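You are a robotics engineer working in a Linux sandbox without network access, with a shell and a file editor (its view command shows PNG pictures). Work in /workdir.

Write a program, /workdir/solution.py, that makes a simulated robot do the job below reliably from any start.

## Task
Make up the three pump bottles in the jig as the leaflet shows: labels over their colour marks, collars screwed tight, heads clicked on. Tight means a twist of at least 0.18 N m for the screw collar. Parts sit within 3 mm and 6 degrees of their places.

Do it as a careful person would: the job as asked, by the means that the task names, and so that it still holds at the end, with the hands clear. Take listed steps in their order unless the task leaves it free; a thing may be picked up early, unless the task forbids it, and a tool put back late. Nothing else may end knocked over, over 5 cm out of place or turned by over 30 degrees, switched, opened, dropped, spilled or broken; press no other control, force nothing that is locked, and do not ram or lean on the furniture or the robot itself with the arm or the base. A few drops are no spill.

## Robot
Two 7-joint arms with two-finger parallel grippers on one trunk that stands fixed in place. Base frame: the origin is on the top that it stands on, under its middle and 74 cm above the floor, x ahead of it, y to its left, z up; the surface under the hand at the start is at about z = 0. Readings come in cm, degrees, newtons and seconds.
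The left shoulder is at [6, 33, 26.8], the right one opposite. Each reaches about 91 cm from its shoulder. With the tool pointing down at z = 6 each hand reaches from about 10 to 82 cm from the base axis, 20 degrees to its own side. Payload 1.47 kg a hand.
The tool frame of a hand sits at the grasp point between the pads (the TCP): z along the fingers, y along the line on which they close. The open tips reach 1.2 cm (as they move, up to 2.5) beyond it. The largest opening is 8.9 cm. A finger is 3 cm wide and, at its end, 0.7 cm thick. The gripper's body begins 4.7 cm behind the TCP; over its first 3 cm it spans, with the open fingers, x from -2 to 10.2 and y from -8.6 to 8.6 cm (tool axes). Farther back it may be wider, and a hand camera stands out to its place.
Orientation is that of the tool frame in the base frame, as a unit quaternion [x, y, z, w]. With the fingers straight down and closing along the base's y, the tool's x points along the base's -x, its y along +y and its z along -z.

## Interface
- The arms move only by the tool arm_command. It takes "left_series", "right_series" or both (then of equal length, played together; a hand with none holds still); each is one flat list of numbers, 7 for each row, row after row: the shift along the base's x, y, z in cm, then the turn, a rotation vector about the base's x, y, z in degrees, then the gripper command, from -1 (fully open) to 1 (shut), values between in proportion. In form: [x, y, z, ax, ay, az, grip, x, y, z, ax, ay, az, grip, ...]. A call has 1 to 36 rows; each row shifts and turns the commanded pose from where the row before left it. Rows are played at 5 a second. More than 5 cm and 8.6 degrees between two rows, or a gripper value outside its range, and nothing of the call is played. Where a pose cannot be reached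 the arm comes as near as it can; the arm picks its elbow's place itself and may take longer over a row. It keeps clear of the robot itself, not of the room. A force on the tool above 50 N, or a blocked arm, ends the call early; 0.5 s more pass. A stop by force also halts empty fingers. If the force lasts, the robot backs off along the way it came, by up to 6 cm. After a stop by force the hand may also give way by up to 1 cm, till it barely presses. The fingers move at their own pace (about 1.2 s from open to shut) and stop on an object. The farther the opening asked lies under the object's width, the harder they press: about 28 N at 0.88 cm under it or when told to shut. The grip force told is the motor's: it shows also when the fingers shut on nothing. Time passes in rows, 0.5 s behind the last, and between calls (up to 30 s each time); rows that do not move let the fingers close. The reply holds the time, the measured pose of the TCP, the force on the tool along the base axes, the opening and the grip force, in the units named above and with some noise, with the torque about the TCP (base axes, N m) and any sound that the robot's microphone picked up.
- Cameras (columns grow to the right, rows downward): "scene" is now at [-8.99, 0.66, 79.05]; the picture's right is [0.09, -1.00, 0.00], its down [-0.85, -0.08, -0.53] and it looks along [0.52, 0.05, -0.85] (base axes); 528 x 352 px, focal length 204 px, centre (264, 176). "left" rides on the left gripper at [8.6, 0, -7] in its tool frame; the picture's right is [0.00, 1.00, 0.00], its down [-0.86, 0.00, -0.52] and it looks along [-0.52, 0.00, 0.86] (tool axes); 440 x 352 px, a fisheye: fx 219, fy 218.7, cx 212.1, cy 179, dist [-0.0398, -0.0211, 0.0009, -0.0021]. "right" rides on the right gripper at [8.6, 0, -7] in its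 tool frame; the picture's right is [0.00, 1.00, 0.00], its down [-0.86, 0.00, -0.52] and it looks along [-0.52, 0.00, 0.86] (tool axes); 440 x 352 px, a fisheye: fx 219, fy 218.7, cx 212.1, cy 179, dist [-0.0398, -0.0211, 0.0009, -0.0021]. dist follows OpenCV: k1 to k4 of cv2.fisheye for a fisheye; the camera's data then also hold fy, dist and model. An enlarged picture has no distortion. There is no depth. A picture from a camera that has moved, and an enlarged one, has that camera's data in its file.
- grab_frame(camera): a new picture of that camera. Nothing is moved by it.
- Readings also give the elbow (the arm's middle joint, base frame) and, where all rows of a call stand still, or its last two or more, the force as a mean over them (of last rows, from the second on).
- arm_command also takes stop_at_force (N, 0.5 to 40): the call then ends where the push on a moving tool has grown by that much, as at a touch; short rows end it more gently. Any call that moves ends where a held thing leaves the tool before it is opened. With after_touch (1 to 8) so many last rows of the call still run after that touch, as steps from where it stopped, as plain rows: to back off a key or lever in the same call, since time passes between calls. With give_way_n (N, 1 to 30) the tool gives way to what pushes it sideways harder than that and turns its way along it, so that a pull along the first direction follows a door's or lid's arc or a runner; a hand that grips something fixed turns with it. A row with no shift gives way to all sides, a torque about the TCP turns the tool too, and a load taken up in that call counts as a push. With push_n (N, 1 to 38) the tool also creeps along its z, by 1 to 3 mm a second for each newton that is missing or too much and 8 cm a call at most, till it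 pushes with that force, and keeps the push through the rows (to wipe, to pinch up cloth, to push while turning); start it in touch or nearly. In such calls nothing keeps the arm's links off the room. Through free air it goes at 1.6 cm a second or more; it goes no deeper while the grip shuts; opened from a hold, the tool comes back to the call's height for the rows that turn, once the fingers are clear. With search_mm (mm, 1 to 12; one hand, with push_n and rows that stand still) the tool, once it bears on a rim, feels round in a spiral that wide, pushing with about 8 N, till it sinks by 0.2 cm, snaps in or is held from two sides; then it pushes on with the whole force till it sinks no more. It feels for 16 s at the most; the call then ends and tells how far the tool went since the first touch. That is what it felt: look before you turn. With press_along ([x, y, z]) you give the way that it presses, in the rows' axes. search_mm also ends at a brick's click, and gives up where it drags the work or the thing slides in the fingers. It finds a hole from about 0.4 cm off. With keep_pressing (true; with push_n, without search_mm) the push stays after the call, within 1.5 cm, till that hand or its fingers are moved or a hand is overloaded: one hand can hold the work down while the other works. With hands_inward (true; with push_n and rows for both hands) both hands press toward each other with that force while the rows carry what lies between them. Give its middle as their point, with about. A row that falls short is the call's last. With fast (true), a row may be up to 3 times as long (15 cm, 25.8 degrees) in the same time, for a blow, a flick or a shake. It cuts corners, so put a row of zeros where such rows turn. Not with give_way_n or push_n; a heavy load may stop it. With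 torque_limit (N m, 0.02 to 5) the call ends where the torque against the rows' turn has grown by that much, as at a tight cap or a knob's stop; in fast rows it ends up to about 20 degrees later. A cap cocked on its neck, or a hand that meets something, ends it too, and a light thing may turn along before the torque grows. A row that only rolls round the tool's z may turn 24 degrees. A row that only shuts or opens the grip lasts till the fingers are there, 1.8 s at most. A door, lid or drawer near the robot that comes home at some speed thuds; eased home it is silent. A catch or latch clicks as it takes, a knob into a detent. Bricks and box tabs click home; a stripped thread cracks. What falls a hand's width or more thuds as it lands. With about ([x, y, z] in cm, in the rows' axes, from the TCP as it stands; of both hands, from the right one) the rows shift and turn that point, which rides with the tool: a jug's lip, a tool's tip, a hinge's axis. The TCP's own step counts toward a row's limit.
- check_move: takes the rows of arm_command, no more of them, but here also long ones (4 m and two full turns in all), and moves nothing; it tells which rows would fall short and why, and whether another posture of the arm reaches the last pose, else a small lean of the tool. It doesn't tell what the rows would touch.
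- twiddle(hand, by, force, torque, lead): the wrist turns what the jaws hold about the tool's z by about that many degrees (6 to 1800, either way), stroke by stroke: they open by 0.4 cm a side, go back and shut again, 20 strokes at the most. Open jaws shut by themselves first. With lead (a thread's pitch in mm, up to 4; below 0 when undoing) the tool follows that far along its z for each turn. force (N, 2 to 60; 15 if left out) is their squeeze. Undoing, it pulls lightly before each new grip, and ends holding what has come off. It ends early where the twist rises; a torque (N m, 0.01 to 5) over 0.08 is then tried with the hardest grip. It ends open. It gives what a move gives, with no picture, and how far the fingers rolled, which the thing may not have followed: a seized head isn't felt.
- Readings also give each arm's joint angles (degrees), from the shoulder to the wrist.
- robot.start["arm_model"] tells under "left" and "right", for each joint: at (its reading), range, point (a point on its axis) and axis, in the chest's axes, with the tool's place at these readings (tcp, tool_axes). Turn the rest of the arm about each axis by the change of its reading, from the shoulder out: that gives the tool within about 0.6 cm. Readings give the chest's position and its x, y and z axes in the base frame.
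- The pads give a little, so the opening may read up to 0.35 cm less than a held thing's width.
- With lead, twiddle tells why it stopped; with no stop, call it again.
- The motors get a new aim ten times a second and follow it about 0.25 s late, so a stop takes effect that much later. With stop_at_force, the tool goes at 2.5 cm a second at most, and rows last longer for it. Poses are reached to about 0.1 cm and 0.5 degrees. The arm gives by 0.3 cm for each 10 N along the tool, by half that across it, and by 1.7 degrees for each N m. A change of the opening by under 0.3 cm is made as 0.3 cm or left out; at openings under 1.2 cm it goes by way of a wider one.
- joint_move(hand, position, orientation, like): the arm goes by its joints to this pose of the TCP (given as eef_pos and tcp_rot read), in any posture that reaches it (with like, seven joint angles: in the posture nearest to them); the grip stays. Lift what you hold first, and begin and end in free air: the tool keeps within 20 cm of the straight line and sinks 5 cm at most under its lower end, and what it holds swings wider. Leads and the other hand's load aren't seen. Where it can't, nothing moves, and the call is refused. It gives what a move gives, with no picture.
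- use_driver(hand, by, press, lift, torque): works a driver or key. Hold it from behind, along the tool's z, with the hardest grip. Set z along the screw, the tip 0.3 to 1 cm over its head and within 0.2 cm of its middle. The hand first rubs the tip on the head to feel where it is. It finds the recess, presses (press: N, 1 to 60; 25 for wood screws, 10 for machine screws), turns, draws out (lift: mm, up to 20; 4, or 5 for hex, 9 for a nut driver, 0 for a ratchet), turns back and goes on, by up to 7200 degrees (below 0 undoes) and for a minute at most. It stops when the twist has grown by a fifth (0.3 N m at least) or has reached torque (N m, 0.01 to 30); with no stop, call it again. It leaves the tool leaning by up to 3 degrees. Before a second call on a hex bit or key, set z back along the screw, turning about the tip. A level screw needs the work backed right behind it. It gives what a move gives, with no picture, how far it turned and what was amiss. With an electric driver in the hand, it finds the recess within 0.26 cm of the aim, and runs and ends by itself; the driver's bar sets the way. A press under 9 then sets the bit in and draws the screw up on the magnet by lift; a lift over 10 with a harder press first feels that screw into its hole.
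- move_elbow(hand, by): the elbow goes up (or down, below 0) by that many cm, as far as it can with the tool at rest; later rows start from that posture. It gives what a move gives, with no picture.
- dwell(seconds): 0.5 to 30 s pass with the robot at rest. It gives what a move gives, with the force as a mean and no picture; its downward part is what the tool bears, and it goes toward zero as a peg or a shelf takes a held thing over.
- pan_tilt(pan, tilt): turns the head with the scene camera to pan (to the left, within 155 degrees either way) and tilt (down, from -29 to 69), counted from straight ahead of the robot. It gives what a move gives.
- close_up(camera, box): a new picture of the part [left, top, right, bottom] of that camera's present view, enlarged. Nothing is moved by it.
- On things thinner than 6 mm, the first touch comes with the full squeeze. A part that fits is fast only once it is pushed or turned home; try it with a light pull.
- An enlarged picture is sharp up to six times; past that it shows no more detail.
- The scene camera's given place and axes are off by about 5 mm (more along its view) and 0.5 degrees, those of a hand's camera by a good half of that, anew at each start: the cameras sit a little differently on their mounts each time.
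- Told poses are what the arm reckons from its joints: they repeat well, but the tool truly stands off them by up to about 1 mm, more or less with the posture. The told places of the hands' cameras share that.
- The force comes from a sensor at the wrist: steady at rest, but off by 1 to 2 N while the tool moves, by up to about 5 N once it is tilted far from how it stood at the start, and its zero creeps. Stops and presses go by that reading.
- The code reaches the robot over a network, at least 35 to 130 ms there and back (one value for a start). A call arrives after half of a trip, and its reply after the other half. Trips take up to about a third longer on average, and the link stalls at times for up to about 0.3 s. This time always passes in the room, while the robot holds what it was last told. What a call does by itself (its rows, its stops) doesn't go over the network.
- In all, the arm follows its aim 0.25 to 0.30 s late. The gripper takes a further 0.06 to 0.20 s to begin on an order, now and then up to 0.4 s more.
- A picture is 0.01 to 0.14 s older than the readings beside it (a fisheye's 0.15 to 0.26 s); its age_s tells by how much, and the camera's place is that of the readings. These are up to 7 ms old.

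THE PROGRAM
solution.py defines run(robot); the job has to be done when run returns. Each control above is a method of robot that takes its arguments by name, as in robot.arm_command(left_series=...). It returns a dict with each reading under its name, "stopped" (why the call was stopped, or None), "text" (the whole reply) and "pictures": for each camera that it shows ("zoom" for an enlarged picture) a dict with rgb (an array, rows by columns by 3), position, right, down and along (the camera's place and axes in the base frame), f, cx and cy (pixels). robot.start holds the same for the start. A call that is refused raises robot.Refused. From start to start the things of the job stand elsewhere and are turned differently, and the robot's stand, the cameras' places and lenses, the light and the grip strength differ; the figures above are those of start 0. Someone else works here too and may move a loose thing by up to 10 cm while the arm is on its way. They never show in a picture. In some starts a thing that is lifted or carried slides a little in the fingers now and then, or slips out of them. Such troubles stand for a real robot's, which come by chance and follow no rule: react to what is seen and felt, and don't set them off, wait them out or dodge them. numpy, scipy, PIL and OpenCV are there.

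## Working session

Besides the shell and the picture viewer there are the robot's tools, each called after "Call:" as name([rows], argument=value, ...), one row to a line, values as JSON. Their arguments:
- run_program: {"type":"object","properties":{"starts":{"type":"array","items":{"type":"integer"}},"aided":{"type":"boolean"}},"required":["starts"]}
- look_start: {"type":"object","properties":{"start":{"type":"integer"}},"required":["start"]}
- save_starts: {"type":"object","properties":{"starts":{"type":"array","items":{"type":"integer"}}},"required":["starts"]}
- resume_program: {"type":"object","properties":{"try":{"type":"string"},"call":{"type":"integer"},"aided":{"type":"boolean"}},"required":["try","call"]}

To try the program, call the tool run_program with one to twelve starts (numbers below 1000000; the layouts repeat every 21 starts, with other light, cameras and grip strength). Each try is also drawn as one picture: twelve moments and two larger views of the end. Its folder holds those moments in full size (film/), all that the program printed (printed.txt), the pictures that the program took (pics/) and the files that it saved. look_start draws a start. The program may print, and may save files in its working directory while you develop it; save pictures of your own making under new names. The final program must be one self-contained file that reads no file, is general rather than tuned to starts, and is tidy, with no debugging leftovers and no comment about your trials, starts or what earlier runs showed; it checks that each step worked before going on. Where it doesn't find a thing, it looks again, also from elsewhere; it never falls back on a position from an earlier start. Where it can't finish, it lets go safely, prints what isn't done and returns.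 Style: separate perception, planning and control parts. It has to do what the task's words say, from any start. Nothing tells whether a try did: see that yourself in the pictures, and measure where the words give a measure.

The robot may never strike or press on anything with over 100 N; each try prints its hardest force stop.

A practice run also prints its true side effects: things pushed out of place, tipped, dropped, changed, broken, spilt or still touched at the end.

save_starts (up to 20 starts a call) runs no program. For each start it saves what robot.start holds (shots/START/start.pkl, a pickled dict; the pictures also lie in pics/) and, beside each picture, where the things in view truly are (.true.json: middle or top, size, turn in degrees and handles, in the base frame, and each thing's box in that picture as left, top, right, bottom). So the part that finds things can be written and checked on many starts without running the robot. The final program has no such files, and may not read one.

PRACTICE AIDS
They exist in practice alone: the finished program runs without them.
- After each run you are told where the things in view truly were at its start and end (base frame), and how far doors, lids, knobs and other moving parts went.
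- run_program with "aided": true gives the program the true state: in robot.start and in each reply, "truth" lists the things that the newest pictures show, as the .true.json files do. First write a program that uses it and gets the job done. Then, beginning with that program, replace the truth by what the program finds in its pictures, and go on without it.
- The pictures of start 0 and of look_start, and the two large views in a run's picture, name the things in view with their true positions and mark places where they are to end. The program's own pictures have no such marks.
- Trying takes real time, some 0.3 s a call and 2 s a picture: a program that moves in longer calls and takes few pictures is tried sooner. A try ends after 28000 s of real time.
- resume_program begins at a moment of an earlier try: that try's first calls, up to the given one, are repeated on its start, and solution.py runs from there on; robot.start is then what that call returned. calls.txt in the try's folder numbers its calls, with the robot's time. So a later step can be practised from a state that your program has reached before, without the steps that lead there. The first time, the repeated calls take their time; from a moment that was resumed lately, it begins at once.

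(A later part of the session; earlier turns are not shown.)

```bash
cd /workdir && cat src/p_eyes.py src/l_reach.py
```

```text
# ---------------------------------------------------------------------------------------------
# Looking: moves the cameras and keeps the world up to date.
# ---------------------------------------------------------------------------------------------

class Cameras:
    """Takes pictures."""

    def __init__(self, link, arms):
        self.link, self.arms = link, {arm.name: arm for arm in arms}
        self.cameras = {name: Camera(name) for name in ("scene", *self.arms)}
        self.pictures = dict(link.readings["pictures"])

    def _view(self, name, picture):
        spheres = [arm.kin.spheres(arm.joints[None], hand_spheres(arm.width))[0] for arm in self.arms.values()]
        if name in self.arms:
            told = self.arms[name].tool @ CAMERA_MOUNT
        else:
            told = pose(axes(picture["along"], picture["right"]), picture["position"])
        return View(self.cameras[name], picture, told, np.vstack(spheres))

    def whole(self, name):
        self.link.settle()
        self.pictures[name] = self.link.call("grab_frame", camera=name)["pictures"][name]
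        return self._view(name, self.pictures[name])

    def close(self, name, point, radius):
        """An enlarged picture of a ball of that radius round a point."""
        self.link.settle()
        frame = self._view(name, self.pictures[name])
        local = frame.local(point)
        half = np.clip(frame.focal[0] * radius / np.linalg.norm(local), frame.size[0] / 12, frame.size[1] / 2 - 1)
        middle = np.clip(frame.pixels(local), half, frame.size - half)
        reply = self.link.call("close_up", camera=name, box=[*map(float, middle - half), *map(float, middle + half)])
        return self._view(name, reply["pictures"]["zoom"])

    def find_world(self):
        """A first rough world from the head's camera, which looks about if it has to."""
        for aim in (None, (0, 55), (25, 55), (-25, 55), (0, 40)):
            if aim:
                self.link.call("pan_tilt", pan=aim[0], tilt=aim[1])
            view = self.whole("scene")
            bench, score = find_bench(view)
            if score > 0.4:
                return World(bench, find_leaflet(view, bench))
        raise Stuck("the board with the jig is not to be seen")


def toward(azimuth):
    """Rates the sides from which a camera may look by their nearness to one side."""
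    return lambda side: abs(wrap(side - azimuth)) / 30


def apart(azimuths):
    """Rates the sides from which a camera may look by how much they differ from some others."""
    return lambda side: sum(max(0, 110 - abs(wrap(side - azimuth))) / 25 for azimuth in azimuths)


class Eyes:
    """Finds and measures things with the hands' cameras."""

    GLIMPSED, FOUND, SURE = 0.22, 0.33, 0.5
    # Places on the bench to look at, each with the side to look from.
    SWEEPS = (((3, 32, 0), (-8, 34, -90), (0, 30, 180), (-8, 0, 0), (3, 0, 180), (3, -32, 0), (-8, -34, 90), (0, -30, 180)),
              ((20, 34, 90), (0, 50, 0), (-25, 45, 0), (-24, 16, 60), (-24, -16, -60), (-22, -48, 45), (20, -32, -90),
               (10, -10, -90), (10, 10, 90)))

    def __init__(self, cameras, mover):
        self.cameras, self.mover = cameras, mover
        self.planner, self.world, self.arms = mover.planner, mover.planner.world, mover.planner.arms
        self.views = []

    def _go(self, target, distance, azimuth_cost, slants=(27, 42), beyond=None, arm=None):
        """Takes a hand's camera to a view of a point, if possible the nearer hand's; returns its arm."""
        arms = sorted(self.arms, key=lambda a: math.dist(a.kin.shoulder, target) - 10 * (a not in self.mover.resting))
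        for chosen in [arm] * 2 if arm else arms * 2:
            station = self.planner.viewpoint([chosen], target, distance, azimuth_cost, slants, beyond)
            try:
                if station:
                    self.mover.go(station)
                    return chosen
            except Setback as setback:
                print(f"Trying another viewpoint: {setback}.")
        raise Setback("no camera can be brought to look")

    def calibrate(self, arm):
        """Finds the jig and the errors of a hand's camera together, from views all round the jig."""
        world, camera, views = self.world, self.cameras.cameras[arm.name], []
        target = apply(world.bench, JigTop.middle)
        for side in (180, 90, 0, -90, 135, 45, -45, -135):
            self._go(target, 32, toward(bearing(arm.kin.shoulder - target) + side), (22, 35), arm=arm)
            views.append(self.cameras.close(arm.name, target, 15))
            self.views.append(self.cameras.whole(arm.name))
            if len(views) >= 4:
                fit = Fit(JigTop, centre_jig(views[-4], world.bench), views, None, (2, 2, 0.05, 0.05, 0.05, 3),
                          (1, 0.6, 0.3, 0.2, 0.15), cameras=[camera])
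                if fit.score > self.SURE:
                    world.bench, world.doubt = fit.T, 0.0
                    return balance(camera, views, world.bench)
                camera.correction = np.eye(4)
        raise Setback(f"the {arm.name} camera does not make out the jig")

    def read_marks(self):
        world, views = self.world, []
        target = apply(world.bench, (JIG_SPAN[0][0] - 1, 0, JIG_TOP - 1))
        for azimuth in (150, 210, 180, 120, 240):
            arm = self._go(target, 26, toward(azimuth), (45, 55))
            views.append(self.cameras.close(arm.name, target, 13))
            world.marks = read_marks(world, views)
            if world.marks:
                return
        raise Setback("the colour marks cannot be read")

    def survey(self):
        """Looks for the parts whose places are not known, till all are found or all places are searched."""
        world, views, ruled_out = self.world, self.views, []
        sweeps = [[(apply(world.bench, (x, y, 2)), side) for x, y, side in sweep] for sweep in self.SWEEPS]
        if world.last_seen is not None:
            sweeps.insert(0, [(world.grounded(world.last_seen) + 2 * UP, side) for side in (180, 60, -60)])
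        self.views = []
        for sweep in itertools.takewhile(lambda _: world.missing(), sweeps):
            for target, side in sweep:
                views.append(self.cameras.whole(self._go(target, 40, toward(side), (15, 27)).name))
            for part in world.missing():
                self._find(part, views, ruled_out)
        world.surveyed, world.last_seen = True, None

    def _find(self, wanted, views, ruled_out):
        """Adds a missing part to the world if the views, and where they leave doubt a closer look, show it."""
        for score, part in candidates(self.world, wanted, views, ruled_out):
            print("candidate", part.name, round(score, 2), part.middle, part.pocket)  # DEV
            if score < self.GLIMPSED:
                return
            if score > self.SURE and part.pocket is None or self.locate(part):
                self.world.parts.append(part)
                return
            ruled_out.append(part)

    def _close_view(self, arm, part):
        return self.cameras.close(arm.name, part.middle, part.shape.size + 1.5)

    def locate(self, part):
        """Measures a part from near by, and a standing bottle's label too; tells whether it is there."""
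        world, views, side, found = self.world, [], None, False
        while len(views) < (5 if found else 3):
            cost = apart([bearing(view.eye - part.middle) for view in views]) if side is None else toward(side)
            arm = self._go(part.middle, 18 + 1.3 * part.shape.size, cost, (27, 42) if side is None else (42, 55), part)
            views.append(self._close_view(arm, part))
            if len(views) > 1:
                fit = measure(world, part, views[-3:])
                print("locate", part.name, fit and (round(fit.score, 2), np.array(list(fit.scores.values())), apply(fit.T, part.kind.middle), round(angle(fit.T[:3, 2], UP))))  # DEV
                found = bool(fit) and fit.score > self.FOUND and min(fit.scores.values()) > self.GLIMPSED
            if found:
                part.T = fit.T
                if part.kind is not BOTTLE or part.tilt > 20 or turn_to_label(world, part, views):
                    break
                side = bearing(part.T[:3, 0])
        return found

    def confirm(self, arm, part):
        """Takes a last look at a part from the hand that is about to touch it."""
        spread = (0.3, 0.3, 0.05, 0.2, 0.2, 3)
        fit = refit(self.world, part, [self._close_view(arm, part)], spread)
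        distance, degrees = gap(fit.T, part.T)
        print("confirm", part.name, round(fit.score, 2), fit.T[:3, 3] - part.T[:3, 3], round(degrees, 1), fit.T[:3, 3])  # DEV
        if fit.score < self.GLIMPSED or distance > 0.5:
            raise Setback(f"the {part.name} is not where it was", part.middle)
        part.T = fit.T

    def measure_hold(self, arm):
        """Finds how the part now sits in the hand."""
        part, T = arm.held, arm.held_pose
        view = self.cameras.close(arm.name, apply(T, part.kind.middle), part.kind.size + 1.5)
        if not arm.holding:
            raise Setback(f"the {part.name} has left the fingers")
        found = fit_in_hand(part, T, view, arm.tool, arm.hold.width)
        if found is not T: print("in hand", part.name, apply(found, part.kind.middle) - apply(T, part.kind.middle), gap(found, T)[1])  # DEV
        arm.hold = arm.hold.moved(inverse(found) @ arm.tool)

    def aim(self, arm, pocket):
        """The shift from where a held part's seat was thought to be to where its hand's camera sees it."""
        world, kind = self.world, arm.held.kind
        before, support = world.seat(kind, pocket)[:3, 3], world.under(kind, pocket)
        things, spread = [Thing(kind.name, kind.pieces, arm.held_pose)], (0.3, 0.3, 0.02, 0.1, 0.1, 3)
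        if support:
            fit = refit(world, support, [self._close_view(arm, support)], spread, hidden_by=things)
            print("aim", support.name, round(fit.score, 2), fit.T[:3, 3] - support.T[:3, 3], fit.T[:3, 3])  # DEV
            if fit.score < self.GLIMPSED:
                support.checked = False
                raise Setback(f"the {support.name} is not to be seen in its place")
            support.T = fit.T
            return world.seat(kind, pocket)[:3, 3] - before
        view = self.cameras.close(arm.name, before + kind.entry * UP, 9)
        fit = Fit(JigTop, world.bench, [view], None, spread, FINE, [view.cover(things + world.parts)])
        shift = apply(fit.T @ inverse(world.bench), before) - before
        print("aim jig", round(fit.score, 2), shift)  # DEV
        return shift * (1, 1, 0) * (fit.score > self.FOUND)

    def inspect(self, parts):
        """Measures mounted parts from two sides."""
        world, views = self.world, {part: [] for part in parts}
        target = np.mean([part.middle for part in parts], axis=0)
        for azimuth in (135, 225):
            arm = self._go(target - 3 * world.bench[:3, 0], 24, toward(azimuth), (45, 55))
            for part in parts:
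                views[part].append(self._close_view(arm, part))
        for part in parts:
            fit = measure(world, part, views[part])
            print("inspect", part.name, part.pocket, round(fit.score, 2), fit.T[:3, 3] - world.seat(part.kind, part.pocket)[:3, 3], round(angle(fit.T[:3, 2], UP), 1), round(wrap(bearing(fit.T[:3, 0]) - 180), 1))  # DEV
            if fit.score > self.FOUND:
                part.T = fit.T
                if part.kind is BOTTLE:
                    turn_to_label(world, part, views[part])
            elif not self.locate(part):
                world.parts.remove(part)
                raise Setback(f"the {part.name} is not in its place", part.middle)


RELEASE = 0.9


class Hold:
    """A way to hold a part: the tool's pose in the part's frame, and the openings on it and before."""

    def __init__(self, tool, width, opening, cost):
        self.tool, self.width, self.opening, self.cost = tool, width, opening, cost

    def moved(self, tool):
        return Hold(tool, self.width, self.opening, self.cost)


class Goal:
    """A pose in which a part is let go, `fall` above its rest: in a pocket's stack, in a hole or on the ground."""

    def __init__(self, rest, fall, cost, pocket=None, propped=False):
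        self.rest, self.fall, self.cost, self.pocket = rest, fall, cost, pocket
        self.propped = propped or pocket is not None
        self.T = shifted(rest, fall * UP)

    def moved(self, shift):
        return Goal(shifted(self.rest, shift), self.fall, self.cost, self.pocket, self.propped)


@functools.cache
def hand_room(width, opening):
    """Spheres round the room that a hand needs to close from one opening to another."""
    spheres = hand_spheres(opening)
    spheres[:, 3] += 0.4 * (spheres[:, 2] < -2.5)
    closed = hand_spheres(width)
    return np.vstack([spheres, closed[closed[:, 2] > finger_reach(width) - 1]])


@functools.cache
def ways_to_hold(kind, grip):
    """Tool poses in a part's frame that bring the pads onto a grip: poses, pitches, costs and groups.

    Pitch 0 is from the part's top; the poses of one group differ only by small shifts.
    """
    (low, high), reach = grip.heights, finger_reach(grip.width)
    line = np.outer(np.linspace(low, high, 25), UP)
    rolls = np.array([grip.frame @ pose(turn(UP, roll)) for roll in grip.rolls])
    centres = (high - 1.5, (low + high) / 2, low + 1.5) if high - low > 3 else ((low + high) / 2,)
    pitches = (0, 180, *(sign * pitch for pitch in (12, 25, 35, 45, 55, 65, 77, 90, 103, 125, 135, 145, 162) for sign in (1, -1)))
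    shifts = list(itertools.product((0.1, 0.3, 0.55, 0.8, 1.1, 1.4), (0, -0.5, 0.5, -0.8, 0.8, -1.05, 1.05, -1.3, 1.3)))
    rows = []
    for group, (pitch, centre) in enumerate(itertools.product(pitches, centres)):
        R = turn((0, 1, 0), 180 + pitch)
        for bite, side in shifts:
            T = pose(R, centre * UP + R @ (side, 0, bite - reach))
            x, _, z = apply(inverse(T), line).T
            inset = np.minimum(np.minimum(1.55 - np.abs(x), reach - z), z - reach + 4)
            firmness = np.clip(inset / 0.5, 0, 1).mean() * (high - low) / min(high - low, 2.5)
            if firmness > 0.3 and inset.max() > 0.4:
                cost = grip.cost + 3 * (1 - min(firmness, 1)) + 4 * max(0.6 - firmness, 0) + 0.2 * abs(side) + 0.1 * (high - centre) * (len(centres) > 1)
                rows += [(roll @ T, pitch, cost, group * len(rolls) + k) for k, roll in enumerate(rolls)]
    return tuple(map(np.array, zip(*rows)))


def raised(T, spheres, least):
    """A pose lifted till the spheres that ride with it are above all loose parts."""
    return shifted(T, max(least, PART_CEILING + 1 - lowest(carried(T, spheres))) * UP)


def drawn_back(T, distance):
    return shifted(T, -distance * T[:3, 2])


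class Handling:
    """Chooses how a part is grasped and where it is put."""

    GROUND = ("table", "board")
    LEAST_GAP = 0.14
    GOOD_ENOUGH = 6.0

    def __init__(self, planner):
        self.planner, self.world = planner, planner.world
        self.failed_grasps = []

    def seats(self, part, pockets):
        """The goals that mount a part over one of the pockets."""
        kind, goals = part.kind, []
        yaws = (0,) if kind is BOTTLE else range(-180, 180, 15)
        for pocket, yaw, fall in itertools.product(pockets, yaws, (0, 1) if kind is COLLAR else (0,)):
            T = self.world.seat(kind, pocket) @ pose(turn(UP, yaw), kind.perch * UP)
            goals.append(Goal(T, fall, 1 + abs(yaw) / 200 if kind is HEAD and yaw else 3 * fall, pocket))
        return sorted(goals, key=lambda goal: goal.cost)

    def free_spots(self, part, R, falls=(0,)):
        """The goals that lay a part, turned by R and any yaw, on roomy level ground near the jig."""
        world, around = self.world, np.array([level(a) for a in range(0, 360, 45)])
        places = world.grounded(apply(world.bench, grid((-26, 14), (-36, 52), 0, 2.0).reshape(-1, 3)))
        radius = np.linalg.norm((part.kind.points - part.kind.middle) @ R[:2].T, axis=1).max() + 1
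        even = np.ptp(world.grounded(places[:, None] + radius * around)[..., 2], axis=1) < 0.1
        places = places[even & (places[:, 2] < BOARD_TOP + 1) & world.on_table(places, 8)]
        probes = np.column_stack([places + UP, np.full(len(places), radius + 1.5)])[:, None]
        room = self.planner.space([part, *self.GROUND]).clearance(probes)
        tall = Space([thing for thing in world.fixtures() if thing.name in ("post", "walls", "leaflet")])
        headroom = tall.clearance(np.column_stack([places + 20 * UP, np.full(len(places), 18.0)])[:, None])
        elbow_room = cdist(places[:, :2], [arm.kin.shoulder[:2] for arm in self.planner.arms]).min(axis=1)
        costs = (np.linalg.norm(places - world.bench[:3, 3], axis=1) / 30 - room / 2.5
                 + np.maximum(0, 3 - headroom) / 4 + np.maximum(0, 27 - elbow_room) / 4)
        costs[room <= 0] = np.inf
        goals = []
        for _ in range(6):
            best = np.argmin(costs)
            if np.isfinite(costs[best]):
                goals += [Goal(part.kind.laid(turn(UP, yaw) @ R, places[best]), fall, costs[best] + 2 + 3 * fall)
                          for yaw in range(0, 360, 30) for fall in falls]
            costs[np.linalg.norm(places - places[best], axis=1) < 7] = np.inf
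        return sorted(goals, key=lambda goal: goal.cost)

    def refuges(self, part, R):
        """The goals that put back a part that is held turned by R, or lay it as near to a way of resting as can be."""
        rest, goals = part.kind.levelled(R), [Goal(part.T, 0, 2, propped=part.propped)]
        for share in (0, 0.35, 0.6, 1):
            spots = self.free_spots(part, between(pose(rest), pose(R), share)[:3, :3], (0, 0.8))
            goals += [Goal(goal.rest, goal.fall, goal.cost + 6 * share) for goal in spots]
        return sorted(goals, key=lambda goal: goal.cost)

    def rack_spots(self, part):
        """The goals that stand a part, as it is, on the rack, where a level hand can get at it."""
        R, goals = part.kind.levelled(part.T[:3, :3]), []
        for place, yaw in itertools.product(RACK_SHELVES, range(-60, 61, 30)):
            turned = turn(UP, bearing(self.world.bench[:3, 0]) + yaw - bearing(R[:, 0])) @ R
            goals.append(Goal(part.kind.laid(turned, apply(self.world.bench, (*place, RACK_TOP))), 0, abs(yaw) / 60))
        return sorted(goals, key=lambda goal: goal.cost)

    def _support(self, kind, goal):
        """The things right under a goal."""
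        if goal.pocket is None:
            height = apply(goal.T, kind.points)[:, 2].min() - goal.fall
            return [Thing("ground", [block((-30, 30), (-30, 30), (height - 9, height))], pose(None, goal.T[:3, 3] * (1, 1, 0)))]
        stack = [part for part in self.world.parts if part.pocket == goal.pocket and part.kind is not kind]
        return stack + [thing for thing in self.world.fixtures() if thing.name == "jig"] * (kind is BOTTLE)

    def holds(self, part, goals, steepest):
        """The holds that leave the hand room at the part and over the goals, the best first."""
        kind, planner, best = part.kind, self.planner, {}
        highest = max(goals, key=lambda goal: goal.fall)
        own, support = Space([Thing(kind.name, kind.pieces, pose())]), Space(self._support(kind, highest))
        on_rack = part.middle[2] > RACK_TOP
        under, flattest = ((*self.GROUND, "rack"), 0.25) if on_rack else (self.GROUND, -0.22)
        ground = Space([thing for thing in self.world.fixtures() if thing.name in under])
        others = planner.space([part, *under])
        for grip, spare in itertools.product(kind.grips, (1.8, 0.9)):
            tools, pitches, costs, groups = ways_to_hold(kind, grip)
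            at_part, at_goal = part.T @ tools, highest.T @ tools
            keep = np.flatnonzero((np.abs(pitches) <= steepest) & (at_part[:, 2, 2] < flattest)
                                  & (np.abs(at_part[:, 2, 1]) < 0.62) & (at_goal[:, 2, 2] < 0.6))
            room, letting_go = (hand_room(grip.width, grip.width + more) for more in (spare, RELEASE))
            for space, poses, spheres, least in ((ground, at_part, room, self.LEAST_GAP),
                                                 (support, at_goal, letting_go, 0.1),
                                                 (own, tools, hand_spheres(grip.width + 0.5), 0.2),
                                                 (others, at_part, room, self.LEAST_GAP)):
                keep = keep[space.clearance(carried(poses[keep], spheres)) > least] if len(keep) else keep
            if not len(keep):
                continue
            hands = carried(at_part[keep], room)
            total = (costs[keep] + 0.6 * (spare < 1) + np.abs(pitches[keep]) / 60 + 2.5 * np.abs(at_part[keep, 2, 1])
                     + np.degrees(np.arccos(-at_part[keep, 2, 2].clip(-1, 1))) / 50
                     + 2 * np.maximum(0, 1 - others.clearance(hands)) + 3 * np.maximum(0, 0.35 - ground.clearance(hands))
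                     + 3 * np.maximum(0, 0.5 - support.clearance(carried(at_goal[keep], letting_go))))
            for T in self.failed_grasps:
                total += 1.5 * (np.linalg.norm((at_part[keep] - T)[:, :3] * (3, 3, 3, 1), axis=(1, 2)) < 1.8)
            for k, cost in zip(keep, total):
                if (grip, groups[k]) not in best or cost < best[grip, groups[k]].cost:
                    best[grip, groups[k]] = Hold(tools[k], grip.width, grip.width + spare, cost)
        return sorted(best.values(), key=lambda hold: hold.cost)

    @staticmethod
    def _clear_of(part, hold):
        """How far the tool has to draw back to have its finger tips clear of the part."""
        return min(finger_reach(hold.width) - apply(inverse(hold.tool), part.kind.points)[:, 2].min() + 1.2, 7.0)

    def pick_course(self, part, hold):
        """Tool poses above the part, just before it, on it, and with it lifted."""
        hand, grasp = hand_room(hold.width, hold.opening), part.T @ hold.tool
        ready = drawn_back(grasp, self._clear_of(part, hold))
        load = np.vstack([hand, carried(inverse(hold.tool), part.kind.spheres)])
        return [raised(ready, hand, 1), ready, grasp, raised(grasp, load, 4)]

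    def put_course(self, part, hold, goal):
        """Tool poses above the goal, on it, clear of the part, and lifted away."""
        hand, release = hand_room(hold.width, hold.width + RELEASE), goal.T @ hold.tool
        clear = drawn_back(release, self._clear_of(part, hold))
        load = np.vstack([hand, carried(inverse(hold.tool), part.kind.spheres)])
        return [raised(release, load, 4 if goal.pocket is None else part.kind.hover), release, clear, raised(clear, hand, 2)]

    @staticmethod
    def _gaps(courses, spheres, space):
        """The least gap of the spheres along each course."""
        courses = np.array(courses)
        halfway = courses[:, 1:].copy()
        halfway[..., :3, 3] = (courses[:, 1:, :3, 3] + courses[:, :-1, :3, 3]) / 2
        return space.clearance(carried(np.concatenate([courses, halfway], axis=1), spheres)).min(axis=1)

    def put_station(self, arm, part, hold, goals):
        """The best station to put a held part at one of the goals, and that goal; or None."""
        planner, hand = self.planner, hand_room(hold.width, hold.width + RELEASE)
        space = planner.space([part])
        courses = np.array([self.put_course(part, hold, goal) for goal in goals])
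        free = np.flatnonzero(self._gaps(courses, hand, space) > 0.08)
        if not len(free):
            return None
        bulk = hand[hand[:, 2] < -2.5]
        costs = np.array([goals[k].cost for k in free]) + np.maximum(0, 1.5 - self._gaps(courses[free], bulk, space))
        station = planner.best_station([arm], courses[free], costs, space)
        return station and (station, goals[free[station.choice]])

    def pick_station(self, part, goals, steepest=180, arms=None):
        """The best station to grasp a part such that it can be put at one of the goals, and the hold; or None."""
        planner, space = self.planner, self.planner.space([part])
        holds, best, tries = self.holds(part, goals, steepest) if goals else [], None, 0
        for first in range(0, min(len(holds), 240), 24):
            batch = [(hold, self.pick_course(part, hold)) for hold in holds[first:first + 24]]
            batch = [(hold, course) for hold, course in batch
                     if self._gaps([course], hand_room(hold.width, hold.opening), space)[0] > self.LEAST_GAP]
            options = [(hold, station) for arm in arms or planner.arms if batch
                       for (hold, _), station in zip(batch, planner.stations(arm, [c for _, c in batch], space)) if station]
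            for hold, station in sorted(options, key=lambda option: option[0].cost + option[1].cost):
                station.cost += hold.cost
                tries += 1 + 5 * bool(best)
                if tries > 60 or best and station.cost + goals[0].cost + 0.5 > best[0].cost:
                    break
                put = self.put_station(station.arm, part, hold, goals)
                if put and (not best or station.cost + put[0].cost < best[0].cost):
                    station.cost += put[0].cost
                    best = (station, hold)
            if best or tries > 60:
                break
        return best

    def choices(self, part, pockets):
        """Sets of goals for a part, from the plainest way to mount it to a mere move into the open.

        Each comes with the steepest pitch of the hold, and with a cost for what is left to do after it.
        """
        kind, seats = part.kind, self.seats(part, pockets)
        if part.tilt < (20 if kind is BOTTLE else 120):
            yield seats, 0, 0
            yield seats, 35, 0
        if kind is not INSERT and 10 < part.tilt < 120:
            yield self.free_spots(part, np.eye(3)), 90, 0
        if kind is not BOTTLE:
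            yield seats, 110, 0
        if part.tilt > 120:
            if kind is not BOTTLE and part.middle[2] < RACK_TOP:
                yield self.rack_spots(part), 180, 0
            for R, _ in kind.rests:
                if abs(R[2, 2]) < 0.5:
                    yield self.free_spots(part, R, (0, 0.4, 0.8)), 180, 4
        yield self.free_spots(part, kind.levelled(part.T[:3, :3])), 180, 6

    def plan(self, part, pockets):
        """The station and hold to grasp a part by, and the goals to take it to; or None."""
        best, least = None, math.inf
        for goals, steepest, left in self.choices(part, pockets):
            found = self.pick_station(part, goals, steepest) if least > self.GOOD_ENOUGH + left else None
            if found and found[0].cost + left < least:
                best, least = (*found, goals), found[0].cost + left
        return best

    def overhead_station(self, part, height, yaws, rolls, opening):
        """The best station to work straight down on a mounted part, with the tool rolled to and fro."""
        courses = []
        for yaw in yaws:
            T = pose(axes(-UP, level(yaw)), np.append(part.T[:2, 3], height))
            turned = [pose(turn(UP, roll) @ T[:3, :3], T[:3, 3]) for roll in rolls]
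            courses.append([shifted(T, 7 * UP), T, *turned, shifted([T, *turned][-1], 7 * UP)])
        space = self.planner.space([p for p in self.world.parts if p.pocket == part.pocket])
        hand = hand_room(opening, opening)
        gaps = np.array([space.clearance(carried(straight(course, 3), hand)).min() for course in courses])
        free = np.flatnonzero(gaps > self.LEAST_GAP)
        return self.planner.best_station(self.planner.arms, [courses[k] for k in free], np.maximum(0, 2 - gaps[free]), space)
```

```bash
cd /workdir && cat src/l_plan.py src/k_kin.py
```

```text
class Space:
    """Distances from spheres to a set of things, up to FAR."""

    FAR = 5.0

    def __init__(self, things, doubt=0.0):
        self.solids, self.doubt = [], doubt
        for thing in things:
            for piece in thing.pieces:
                R = thing.T[:3, :3]
                self.solids.append((apply(thing.T, piece.centre), R, np.abs(R) @ piece.half, piece))

    def clearance(self, spheres):
        """The least gap of each set of spheres along the last but one axis; negative on overlap."""
        flat = spheres.reshape(-1, 4)
        x, y, z, radius = np.ascontiguousarray(flat.T)
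        radius = radius + self.doubt
        reach = radius + self.FAR
        gaps = np.full(len(flat), self.FAR)
        for centre, R, extent, piece in self.solids:
            near = np.flatnonzero(np.abs(z - centre[2]) < extent[2] + reach)
            near = near[np.abs(y[near] - centre[1]) < extent[1] + reach[near]]
            near = near[np.abs(x[near] - centre[0]) < extent[0] + reach[near]]
            if len(near):
                q = np.abs((flat[near, :3] - centre) @ R) - piece.half
                across = self._box(q[:, 0] + piece.corner, q[:, 1] + piece.corner) - piece.corner
                gaps[near] = np.minimum(gaps[near], self._box(across, q[:, 2]) - radius[near])
        return gaps.reshape(spheres.shape[:-1]).min(axis=-1)

    @staticmethod
    def _box(a, b):
        return np.hypot(np.maximum(a, 0), np.maximum(b, 0)) + np.minimum(np.maximum(a, b), 0)


def sphere_gaps(sets, others):
    """The least gap between each set of spheres and one other set."""
    flat = sets.reshape(-1, 4)
    gaps = (cdist(flat[:, :3], others[:, :3]) - others[:, 3]).min(axis=1) - flat[:, 3]
    return gaps.reshape(sets.shape[:-1]).min(axis=-1)


def lowest(spheres):
    return (spheres[..., 2] - spheres[..., 3]).min(axis=-1)


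def straight(poses, steps):
    """The given poses with evenly spaced ones in between."""
    return np.array([poses[0]] + [between(A, B, (k + 1) / steps) for A, B in zip(poses, poses[1:]) for k in range(steps)])


class Station:
    """A posture from which an arm's tool can follow some poses in straight lines."""

    def __init__(self, arm, poses, trace, cost):
        self.arm, self.poses, self.trace, self.cost = arm, poses, trace, cost
        self.choice = None


class Planner:
    """Finds postures and routes for one arm at a time."""

    HAND_BULK = np.array([(0, 0, -15, 4.5), (0, 0, -9, 5.5), (9, 0, -8.3, 2.2), (0, 4.5, -4, 4.0), (0, -4.5, -4, 4.0)])

    def __init__(self, world, arms):
        self.world, self.arms = world, arms
        self.random = np.random.default_rng(0)
        self.unreached = {arm: np.full((1, 7), np.inf) for arm in arms}

    def other(self, arm):
        return next(a for a in self.arms if a is not arm)

    def space(self, without=()):
        return Space([t for t in self.world.obstacles() if t not in without and t.name not in without],
                     self.world.doubt)

    def link_gaps(self, arm, Q, space):
        """The least gaps between the arm's links and the room or its own body, and to the other arm's foot."""
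        kin, other = arm.kin, self.other(arm).kin
        spheres = kin.spheres(Q, self.HAND_BULK)
        link = np.append(kin.link_of, np.full(len(self.HAND_BULK), 7))
        gaps = space.clearance(spheres[:, (link > 1) & (link < 7)])
        for outer, inner in ((link >= 5, link <= 2), (link == 7, (link == 3) | (link == 4))):
            a, b = spheres[:, outer, None], spheres[:, None, inner]
            own = np.linalg.norm(a[..., :3] - b[..., :3], axis=-1) - a[..., 3] - b[..., 3]
            gaps = np.minimum(gaps, own.min(axis=(1, 2)) + 0.5)
        return gaps, sphere_gaps(spheres[:, link > 1], other.links[other.link_of < 2])

    def seeds(self, arm, goals):
        kin = arm.kin
        wrists = goals[:, :3, 3] - 22 * goals[:, :3, 2] - kin.shoulder
        heading = np.degrees(np.arctan2(wrists[:, 1], wrists[:, 0])) * kin.axes[0, 2]
        shapes = np.array([(-swivel, -15, swivel, 110, roll, 75, 0) for swivel in (0, -35, 35) for roll in (0, -90, 90)]
                          + [(-swivel, 25, -swivel, 70, 0, 80, 0) for swivel in (-40, 40)]
                          + [(0, -15, 0, 110, 0, -20, 0)], float)
        seeds = np.repeat(shapes[None], len(goals), axis=0)
        seeds[..., 0] += heading[:, None]
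        return np.concatenate([np.radians(seeds), np.broadcast_to(arm.joints, (len(goals), 1, 7))], axis=1)

    def stations(self, arm, courses, space):
        """For each list of tool poses the best station, or None. The hand itself is not checked."""
        steps = 3 + int(max([gap(A, B)[1] for A, B in zip(courses[0], courses[0][1:])], default=0) / 20)
        paths = np.array([straight(poses, steps) for poses in courses])
        seeds = self.seeds(arm, paths[:, 0])
        owner, Q = np.repeat(np.arange(len(paths)), seeds.shape[1]), seeds.reshape(-1, 7)
        found = [None] * len(paths)
        for _ in range(2):
            cramped = {}
            for k, trace, cost, room in sorted(self._traces(arm, paths, owner, Q, space), key=lambda t: t[2]):
                if room > 1.2 and (found[k] is None or cost < found[k].cost):
                    found[k] = Station(arm, courses[k], trace, cost)
                cramped.setdefault(k, trace[0] if room < 3 else None)
            cramped = {k: q for k, q in cramped.items() if q is not None}
            if not cramped:
                break
            Q, swings = np.array(list(cramped.values())), np.array([-1.3, -0.85, -0.4, 0.4, 0.85, 1.3])
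            Q = (Q[:, None] + swings[:, None] * arm.kin.swivel(Q)[:, None]).reshape(-1, 7)
            owner = np.repeat(list(cramped), len(swings))
        return found

    def _traces(self, arm, paths, owner, seeds, space):
        """For each seed that leads along its path: the path's number, the joint angles, a cost and the least gap."""
        kin = arm.kin
        Q, good = kin.solve(paths[owner, 0], seeds)
        good &= (kin.slack(Q) > 6) & (cdist(Q, self.unreached[arm], "chebyshev").min(axis=1) > 0.3)
        if not good.any():
            return []
        owner = owner[good]
        traces, good = kin.follow(Q[good], paths[owner])
        slack = kin.slack(traces).min(axis=1)
        good &= slack > 6
        if not good.any():
            return []
        owner, traces, slack = owner[good], traces[good], slack[good]
        gaps, to_other = (g.reshape(len(traces), -1).min(axis=1) for g in self.link_gaps(arm, traces.reshape(-1, 7), space))
        gaps, J = np.minimum(gaps, to_other - 2), np.degrees(traces)
        costs = (np.maximum(0, 30 - slack) / 20 + np.maximum(0, 4 - gaps) / 2 + np.clip(14 - to_other, 0, 6) / 2
                 + np.maximum(0, 45 - J[..., 3].min(axis=1)) / 25
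                 + np.maximum(0, 25 - np.abs(J[..., 5]).min(axis=1)) / 20
                 + 0.3 * (J[:, 0, 2] / 70) ** 2 + 0.3 * (J[:, 0, 4] / 100) ** 2
                 + np.ptp(J[..., :6], axis=1).max(axis=1) / 100
                 + np.abs(J[:, 0] - np.degrees(arm.joints)).sum(axis=1) / 800)
        return zip(owner, traces, costs, gaps)

    def best_station(self, arms, courses, costs, space, batch=24):
        """The cheapest station of any of the arms for any of the courses (its `choice`), or None."""
        order, best = np.argsort(costs, kind="stable"), None
        for first in range(0, len(order), batch):
            chosen = order[first:first + batch]
            if best and costs[chosen[0]] + 0.4 > best.cost:
                break
            for arm in arms:
                for k, station in zip(chosen, self.stations(arm, [courses[k] for k in chosen], space)):
                    if station:
                        station.cost, station.choice = station.cost + costs[k], k
                        best = station if not best or station.cost < best.cost else best
        return best

    def viewpoint(self, arms, target, distance, azimuth_cost=None, slants=(27, 42), beyond=None):
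        """A station from which a hand's camera has a clear view of a point.

        azimuth_cost rates the direction in which the camera stands off from the point.
        """
        sight = np.array([-LENS[0], 0.0, math.sqrt(distance ** 2 - LENS[0] ** 2)])
        poses, costs = [], []
        for azimuth, slant, roll in itertools.product(range(0, 360, 20), slants, (0, -40, 40, -90, 90, 180)):
            out = level(azimuth) * math.sin(math.radians(slant)) + UP * math.cos(math.radians(slant))
            R = turn(out, roll) @ axes(-out, UP) @ axes(sight, (0, 0, -1)).T
            poses.append(pose(R, target + distance * out - R @ LENS))
            costs.append(angle(R[:, 2], -UP) / 50 + (azimuth_cost(azimuth) if azimuth_cost else 0))
        poses, costs = np.array(poses), np.array(costs)
        space = self.space()
        lenses = poses[:, :3, :3] @ LENS + poses[:, :3, 3]
        rays = target + unit(lenses - target)[:, None] * np.linspace(1.5, distance, 16)[:, None]
        rays = np.concatenate([rays, np.full((*rays.shape[:2], 1), -self.world.doubt)], axis=2)
        hidden = self.space([beyond, "unseen"]).clearance(rays)
        hands = carried(poses, hand_spheres(WIDEST))
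        costs += 3.0 * (hidden < 0.1) + np.maximum(0, 1 - hidden) + np.maximum(0, PART_CEILING - lowest(hands)) / 4
        free = space.clearance(hands) > 2.0
        return self.best_station(arms, poses[free, None], costs[free], space)

    def rest(self, arm, busy=None):
        """A station near the arm's own shoulder, away from the spheres `busy` of the other arm."""
        kin, space = arm.kin, self.space()
        courses, costs = [], []
        for heading, radius, height in itertools.product((20, 0, 45, 80, 120, -25), (26, 34), (6, 18, 30)):
            out = level(heading * kin.side)
            courses.append([pose(axes(-UP + out * height / 30, out), kin.shoulder + radius * out + height * UP)])
            costs.append(abs(heading - 20) / 100 + radius / 30 + height / 40)
        load, best = arm.load(), None
        for station, cost in zip(self.stations(arm, courses, space), costs):
            if station:
                moving = kin.spheres(station.trace[:1], load)[:, np.count_nonzero(kin.link_of < 2):]
                apart = 20.0 if busy is None else min(sphere_gaps(moving, busy)[0], 20.0)
                station.cost += cost + (20 - apart) ** 2 / 60
                if apart > 3 and space.clearance(moving)[0] > 3 and (not best or station.cost < best.cost):
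                    best = station
        return best

    def rule_out(self, station):
        """Keeps postures like that of a station from being chosen again."""
        self.unreached[station.arm] = np.vstack([self.unreached[station.arm], station.trace[0]])

    def route(self, arm, goal, stride):
        """Joint angles to pass through on a free way to `goal`, if possible above all loose parts; or None.

        They lie at most `stride` degrees apart.
        """
        way = self._way(arm, goal, PART_CEILING) or self._way(arm, goal, 0.0)
        return way and [q for a, b in zip(way, way[1:]) for q in self._split(arm.kin, a, b, stride)]

    def _way(self, arm, goal, floor):
        kin, other, start = arm.kin, self.other(arm), arm.joints
        space, load = self.space(), arm.load()
        standing = other.kin.spheres(other.joints[None], other.load())[0]

        def clearance(Q):
            hand = carried(kin.tool(Q), load)
            body = kin.spheres(Q, self.HAND_BULK)[:, np.count_nonzero(kin.link_of < 2):]
            gaps = [space.clearance(hand), self.link_gaps(arm, Q, space)[0], sphere_gaps(body, standing) - 2]
            return np.column_stack([np.min(gaps, axis=0), lowest(hand) - floor + 2.5])

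        ends = np.array([start, goal])
        end_gaps, end_tools = clearance(ends) - 0.15, kin.tool(ends)

        def free(Q):
            away = cdist(kin.tool(Q)[:, :3, 3], end_tools[:, :3, 3])
            return (clearance(Q) > np.minimum(2.5, (end_gaps + 0.2 * away[..., None]).min(axis=1))).all(axis=1)

        def passable(a, b):
            count = int(np.degrees(np.abs(b - a) @ (1.2, 1.2, 1, 1, 0.6, 0.6, 0.3)) / 4) + 3
            return free(np.linspace(a, b, count)).all()

        direct = np.linspace(start, goal, 5)
        detours = [shifted(T, lift * UP + back * unit((kin.shoulder - T[:3, 3]) * (1, 1, 0)))
                   for lift, back in ((6, 0), (14, 0), (8, 12)) for T in kin.tool(direct)]
        extra, good = kin.solve(np.array(detours), np.tile(direct, (3, 1)))
        extra, nodes, known = extra[good], ends, {}
        for spread in (0.15, 0.3, 0.5, 0.8, 0.3, None):
            extra = extra[kin.slack(extra) > 8]
            nodes = np.vstack([nodes, extra[free(extra)][:25]]) if len(extra) else nodes
            way = self._search(nodes, known, passable)
            if way or spread is None:
                return way and list(nodes[way])
            extra = self.random.normal(self.random.choice(np.vstack([direct, direct, nodes[:17]]), 80), spread)

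    @staticmethod
    def _search(nodes, known, passable, budget=120):
        """The shortest way from node 0 to node 1, checking links only as they are needed."""
        lengths = cdist(*[nodes * (1.2, 1.2, 1, 1, 0.6, 0.6, 0.4)] * 2) + 0.3
        for _ in range(budget):
            for (a, b), good in known.items():
                if not good:
                    lengths[a, b] = lengths[b, a] = 0
            before = dijkstra(lengths, indices=1, return_predecessors=True)[1]
            way = [0]
            while way[-1] > 1 or len(way) == 1:
                way.append(before[way[-1]])
            if way[-1] < 0:
                return None
            for link in zip(way, way[1:]):
                if link not in known:
                    known[link] = passable(*nodes[list(link)])
                if not known[link]:
                    break
            else:
                return way
        return None

    def _split(self, kin, a, b, stride):
        """Cuts a joint-space line into stretches that are short and straight enough for joint_move."""
        tools = kin.tool(np.linspace(a, b, 9))
        tips = tools[:, :3, 3]
        bend = np.linalg.norm(tips - np.linspace(tips[0], tips[-1], 9), axis=1).max()
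        distance, degrees = np.sum([gap(A, B) for A, B in zip(tools, tools[1:])], axis=0)
        short = max(3 * distance, degrees, *np.degrees(np.abs(b - a))) < stride
        if short and bend < 12 and tips[:, 2].min() > min(tips[0, 2], tips[-1, 2]) - 2.5:
            return [b]
        return self._split(kin, a, (a + b) / 2, stride) + self._split(kin, (a + b) / 2, b, stride)


# ---------------------------------------------------------------------------------------------
# Planning: where the arms can go without touching anything.
# ---------------------------------------------------------------------------------------------

class Kinematics:
    """An arm's joints. Link frames coincide with the base axes when all joints read zero."""

    def __init__(self, model, chest):
        self.limits = np.radians(model["range"])
        self.points = np.array(model["point"]) + chest
        self._set_axes(unit(model["axis"]))
        self.rest = pose(np.array(model["tool_axes"]).T, np.array(model["tcp"]) + chest)
        frames = self.frames(-np.radians([model["at"]]))[0]
        self.points = np.array([apply(frames[i], self.points[i]) for i in range(7)])
        self._set_axes(np.array([frames[i, :3, :3] @ self.axes[i] for i in range(7)]))
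        self.rest = frames[7] @ self.rest
        self.shoulder = self.points[0]
        self.side = math.copysign(1, self.shoulder[1] - chest[1])
        rows = [(link, beads(np.multiply(a, (1, self.side, 1)), np.multiply(b, (1, self.side, 1)), radius))
                for link, a, b, radius in LINKS]
        self.link_of = np.concatenate([np.full(len(spheres), link) for link, spheres in rows])
        self.links = np.vstack([spheres for _, spheres in rows])
        self.links[:, :2] += self.shoulder[:2]

    def _set_axes(self, joint_axes):
        self.axes = joint_axes
        self.skew = np.array([np.cross(np.eye(3), a) for a in joint_axes])
        self.skew2 = self.skew @ self.skew

    def frames(self, Q):
        """Poses of the fixed foot and the seven links, for each row of joint angles."""
        steps = np.zeros((len(Q), 7, 4, 4))
        R = np.eye(3) + np.sin(Q)[..., None, None] * self.skew + (1 - np.cos(Q))[..., None, None] * self.skew2
        steps[..., :3, :3] = R
        steps[..., :3, 3] = self.points - (R @ self.points[..., None])[..., 0]
        steps[..., 3, 3] = 1
        frames = np.empty((len(Q), 8, 4, 4))
        frames[:, 0] = np.eye(4)
        for i in range(7):
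            frames[:, i + 1] = frames[:, i] @ steps[:, i]
        return frames

    def tool(self, Q):
        return self.frames(Q)[:, 7] @ self.rest

    def spheres(self, Q, hand):
        """Spheres round the links and then those of `hand`, for each row of joint angles."""
        frames = self.frames(Q)
        F = frames[:, self.link_of]
        links = np.empty((len(Q), len(self.links), 4))
        links[..., :3] = (F[..., :3, :3] @ self.links[:, :3, None])[..., 0] + F[..., :3, 3]
        links[..., 3] = self.links[:, 3]
        return np.concatenate([links, carried(frames[:, 7] @ self.rest, hand)], axis=1)

    def _motions(self, Q):
        """The tool's pose, and how each joint shifts and turns it."""
        frames = self.frames(Q)
        tool = frames[:, 7] @ self.rest
        A = (frames[:, :7, :3, :3] @ self.axes[..., None])[..., 0]
        P = (frames[:, :7, :3, :3] @ self.points[..., None])[..., 0] + frames[:, :7, :3, 3]
        return tool, np.concatenate([np.cross(A, tool[:, None, :3, 3] - P) / 30, A], axis=2)

    def swivel(self, Q):
        """The joint motion that swings the elbow and leaves the tool at rest."""
        return np.linalg.svd(self._motions(Q)[1])[0][..., 6]

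    def _step(self, Q, goals, damping):
        tool, J = self._motions(Q)
        error = np.concatenate([(goals[..., :3, 3] - tool[:, :3, 3]) / 30,
                                rot_log(goals[..., :3, :3] @ tool[:, :3, :3].transpose(0, 2, 1))], axis=1)
        weights = np.linalg.solve(J.transpose(0, 2, 1) @ J + damping * np.eye(6), error[..., None])
        return (J @ weights)[..., 0], np.linalg.norm(error, axis=1)

    def solve(self, goals, seeds, rounds=40):
        """Joint angles near each seed that reach its goal, and which of them do."""
        Q = np.array(seeds, float)
        for _ in range(rounds):
            step, error = self._step(Q, goals, 2e-3)
            step *= np.minimum(1, 0.5 / (np.abs(step).max(axis=1, keepdims=True) + 1e-9))
            Q += step
            Q[:, 6] = (Q[:, 6] + np.pi) % (2 * np.pi) - np.pi
            Q = np.clip(Q, self.limits[:, 0], self.limits[:, 1])
        return Q, self._step(Q, goals, 2e-3)[1] < 1e-3

    def follow(self, Q, paths):
        """The joint angles that the controller passes through along each path of close poses."""
        Q = np.array(Q, float)
        trace, good = [], np.ones(len(Q), bool)
        for k in range(paths.shape[1]):
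            before = Q
            for _ in range(3):
                step, error = self._step(Q, paths[:, k], 1e-5)
                Q = Q + np.clip(step, -0.5, 0.5)
            good &= (error < 3e-3) & (np.abs(Q - before).max(axis=1) < 0.45)
            trace.append(Q)
        return np.stack(trace, axis=1), good

    def slack(self, Q):
        """Degrees left to the nearest joint limit."""
        return np.degrees(np.minimum(Q - self.limits[:, 0], self.limits[:, 1] - Q).min(axis=-1))
```

```bash
cd /workdir && awk '$1>=780 && $1<=910' runs/023_start19/log.txt | cut -c1-200 | grep -v "  press" ; echo; awk '$1>=800 && $1<=1120' runs/023_start2/log.txt | cut -c1-200| grep -v "  press" | head -120
```

```text
788 1309 locate head (0.58, array([0.71, 0.45]), array([ 32.52, -39.28,   2.07]), 0)
788 1309 plan head [ 32.53 -39.28   0.82] 0 right cost 1.6 w 2.6 pitch 0 mount
793 1318 confirm head 0.64 [-0.02 -0.13 -0.  ] 0.3 [ 32.51 -39.41   0.82]
798 1325 grip head 2.6 2.56
806 1334 aim collar 0.9 [-0.11 -0.12  0.  ] [38.94 -5.56 11.74]
815 1344 fit head [0.04 0.01] 3 0.38 [ 0.6 -0.2  0. ]
817 1346 fit head [ 0.05 -0.05] 8 0.03 [ 0.5 -0.1  0.6]
824 1354 confirm head 0.74 [ 0.03  0.01 -0.  ] 1.3 [38.96 -5.52 15.95]
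828 1360 head touch 0.12953363883304192
832 1368    ## arm_command None snap
833 1370 pressed -0.03 1
845 1381 inspect head 2 0.76 [0.22 0.11 0.06] 0.5 179.8
845 1381 inspect head 0 0.65 [ 0.09 -0.   -0.06] 1.1 -0.2
845 1381 inspect head 1 0.76 [ 0.13  0.15 -0.08] 0.9 -1.0
849 1386 confirm head 0.76 [-0.03  0.03 -0.02] 0.6 [ 38.97 -13.87  15.54]
858 1396 grip head 2.6 2.6
859 1399    ## arm_command stopped in row 14 (right hand): the arm was blocked (forearm on something outside); the commanded pose is now the measured one None
861 1402    ## arm_command stopped in row 3 (right hand): the arm was blocked (forearm on something outside); the commanded pose is now the measured one None
861 1402 Setback: the right hand was stopped in row 3 (right hand): the arm was blocked (forearm on something outside); the commanded pose is now the measured one.
873 1412 inspect head 2 0.57 [0.24 0.07 0.06] 1.3 -169.5
873 1412 inspect head 0 0.66 [ 0.06 -0.02 -0.01] 1.6 -0.1
873 1412 inspect head 1 0.75 [ 0.11  0.18 -0.06] 0.5 -1.0
880 1421 confirm head 0.45 [-0.03 -0.18 -0.  ] 0.0 [ 38.99 -14.12  15.56]
885 1428 Setback: the hand met something on its way to the head.
897 1438 inspect head 2 0.52 [0.2  0.05 0.08] 3.7 -172.2
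897 1438 inspect head 0 0.62 [ 0.06 -0.04 -0.02] 1.5 -0.1
897 1438 inspect head 1 0.7 [ 0.12  0.13 -0.06] 1.4 -0.9
904 1447 confirm head 0.48 [ 0.01 -0.16 -0.  ] 0.1 [ 39.   -14.12  15.58]
909 1454 Setback: the hand met something on its way to the head.

800 1288    ## arm_command None snap
801 1290 pressed -0.04 1
810 1303 locate head (0.65, array([0.77, 0.53]), array([ 25.08, -49.9 ,   2.21]), 0)
810 1303 plan head [ 25.08 -49.9    0.96] 0 right cost 1.9 w 2.6 pitch 0 mount
815 1313 confirm head 0.74 [ 0.04  0.04 -0.01] 0.7 [ 25.11 -49.86   0.95]
820 1320 grip head 2.6 2.56
825 1328    ## joint_move stopped (right hand): the held thing left the tool; the commanded pose is now the measured one thud
825 1328 Setback: the right arm was stopped on its way: stopped (right hand): the held thing left the tool; the commanded pose is now the measured one.
837 1344 candidate head 0.53 [ 42.99 -38.99   2.18] None
848 1360 inspect collar 1 0.85 [-0.2   0.09  0.04] 1.1 61.0
855 1368 locate head (0.53, array([0.49, 0.57]), array([ 42.98, -39.  ,   2.26]), 90)
855 1368 plan head [ 41.74 -39.15   2.26] 90 right cost 4.6 w 2.5 pitch 90 stage
860 1379 confirm head 0.39 [ 0.06 -0.42 -0.02] 0.4 [ 41.79 -39.57   2.24]
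867 1387 grip head 2.5 2.48
870 1391 in hand head [-0.04  0.14  0.18] 4.408658723748508
878 1402 set down 0.3134944511478359
888 1414 locate head (0.67, array([0.78, 0.56]), array([26.9 ,  6.49,  2.28]), 90)
888 1414 plan head [27.04  5.25  2.28] 90 right cost 4.5 w 2.5 pitch 90 stage
893 1425 confirm head 0.62 [ 0.01  0.05 -0.01] 0.1 [27.05  5.3   2.27]
902 1436 grip head 2.5 2.48
912 1448 set down 0.07876585773002942
922 1460 locate head (0.62, array([0.62, 0.63]), array([26.89,  6.49,  2.3 ]), 90)
922 1460 plan head [27.02  5.25  2.3 ] 90 right cost 4.5 w 2.5 pitch 90 stage
927 1471 confirm head 0.65 [-0.07 -0.03 -0.01] 0.2 [26.95  5.22  2.29]
936 1482 grip head 2.5 2.48
937 1484    ## arm_command stopped in row 9 (right hand): the held thing left the tool; the commanded pose is now the measured one None
937 1484 Setback: the right hand was stopped in row 9 (right hand): the held thing left the tool; the commanded pose is now the measured one.
950 1502 candidate head 0.49 [25.96  5.47  2.18] None
957 1512 locate head (0.64, array([0.68, 0.6 ]), array([25.94,  5.5 ,  2.23]), 70)
964 1519 locate head (0.64, array([0.66, 0.62]), array([25.92,  5.51,  2.2 ]), 70)
964 1519 plan head [25.56  4.39  1.78] 70 right cost 5.8 w 1.7 pitch 65 stage
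970 1532 confirm head 0.75 [ 0.01 -0.06 -0.  ] 0.5 [25.57  4.32  1.78]
979 1542 grip head 1.66 1.68
989 1556 set down 0.15037234921190823
999 1568 locate head (0.61, array([0.7 , 0.53]), array([26.89,  6.34,  2.25]), 90)
999 1568 plan head [26.53  5.14  2.25] 90 right cost 4.4 w 2.5 pitch 90 stage
1004 1579 confirm head 0.63 [-0.09  0.   -0.  ] 0.1 [26.43  5.14  2.25]
1009 1585 grip head 2.5 2.48
1019 1598 set down 0.08862465609721681
1029 1610 locate head (0.67, array([0.77, 0.58]), array([27.07,  6.43,  2.22]), 90)
1029 1610 plan head [26.71  5.23  2.22] 90 right cost 4.6 w 2.5 pitch 90 stage
1034 1621 confirm head 0.73 [ 0.1   0.01 -0.  ] 0.2 [26.81  5.24  2.22]
1043 1631 grip head 2.5 2.48
1053 1644 set down 0.028490309614366716
1063 1656 locate head (0.65, array([0.71, 0.59]), array([26.93,  6.43,  2.31]), 90)
1063 1656 plan head [26.56  5.24  2.31] 90 right cost 4.5 w 2.5 pitch 90 stage
1068 1667 confirm head 0.66 [-0.06  0.   -0.01] 0.4 [26.5   5.24  2.3 ]
1077 1677 grip head 2.5 2.48
1087 1690 set down 0.07870409883584806
1097 1702 locate head (0.71, array([0.78, 0.63]), array([26.93,  6.55,  2.28]), 90)
1097 1702 plan head [26.57  5.35  2.28] 90 right cost 4.5 w 2.5 pitch 90 stage
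1102 1712 confirm head 0.72 [ 0.1  -0.   -0.01] 0.2 [26.67  5.35  2.27]
1107 1719 grip head 2.5 2.52
1117 1732 set down 0.048571416798917966
```

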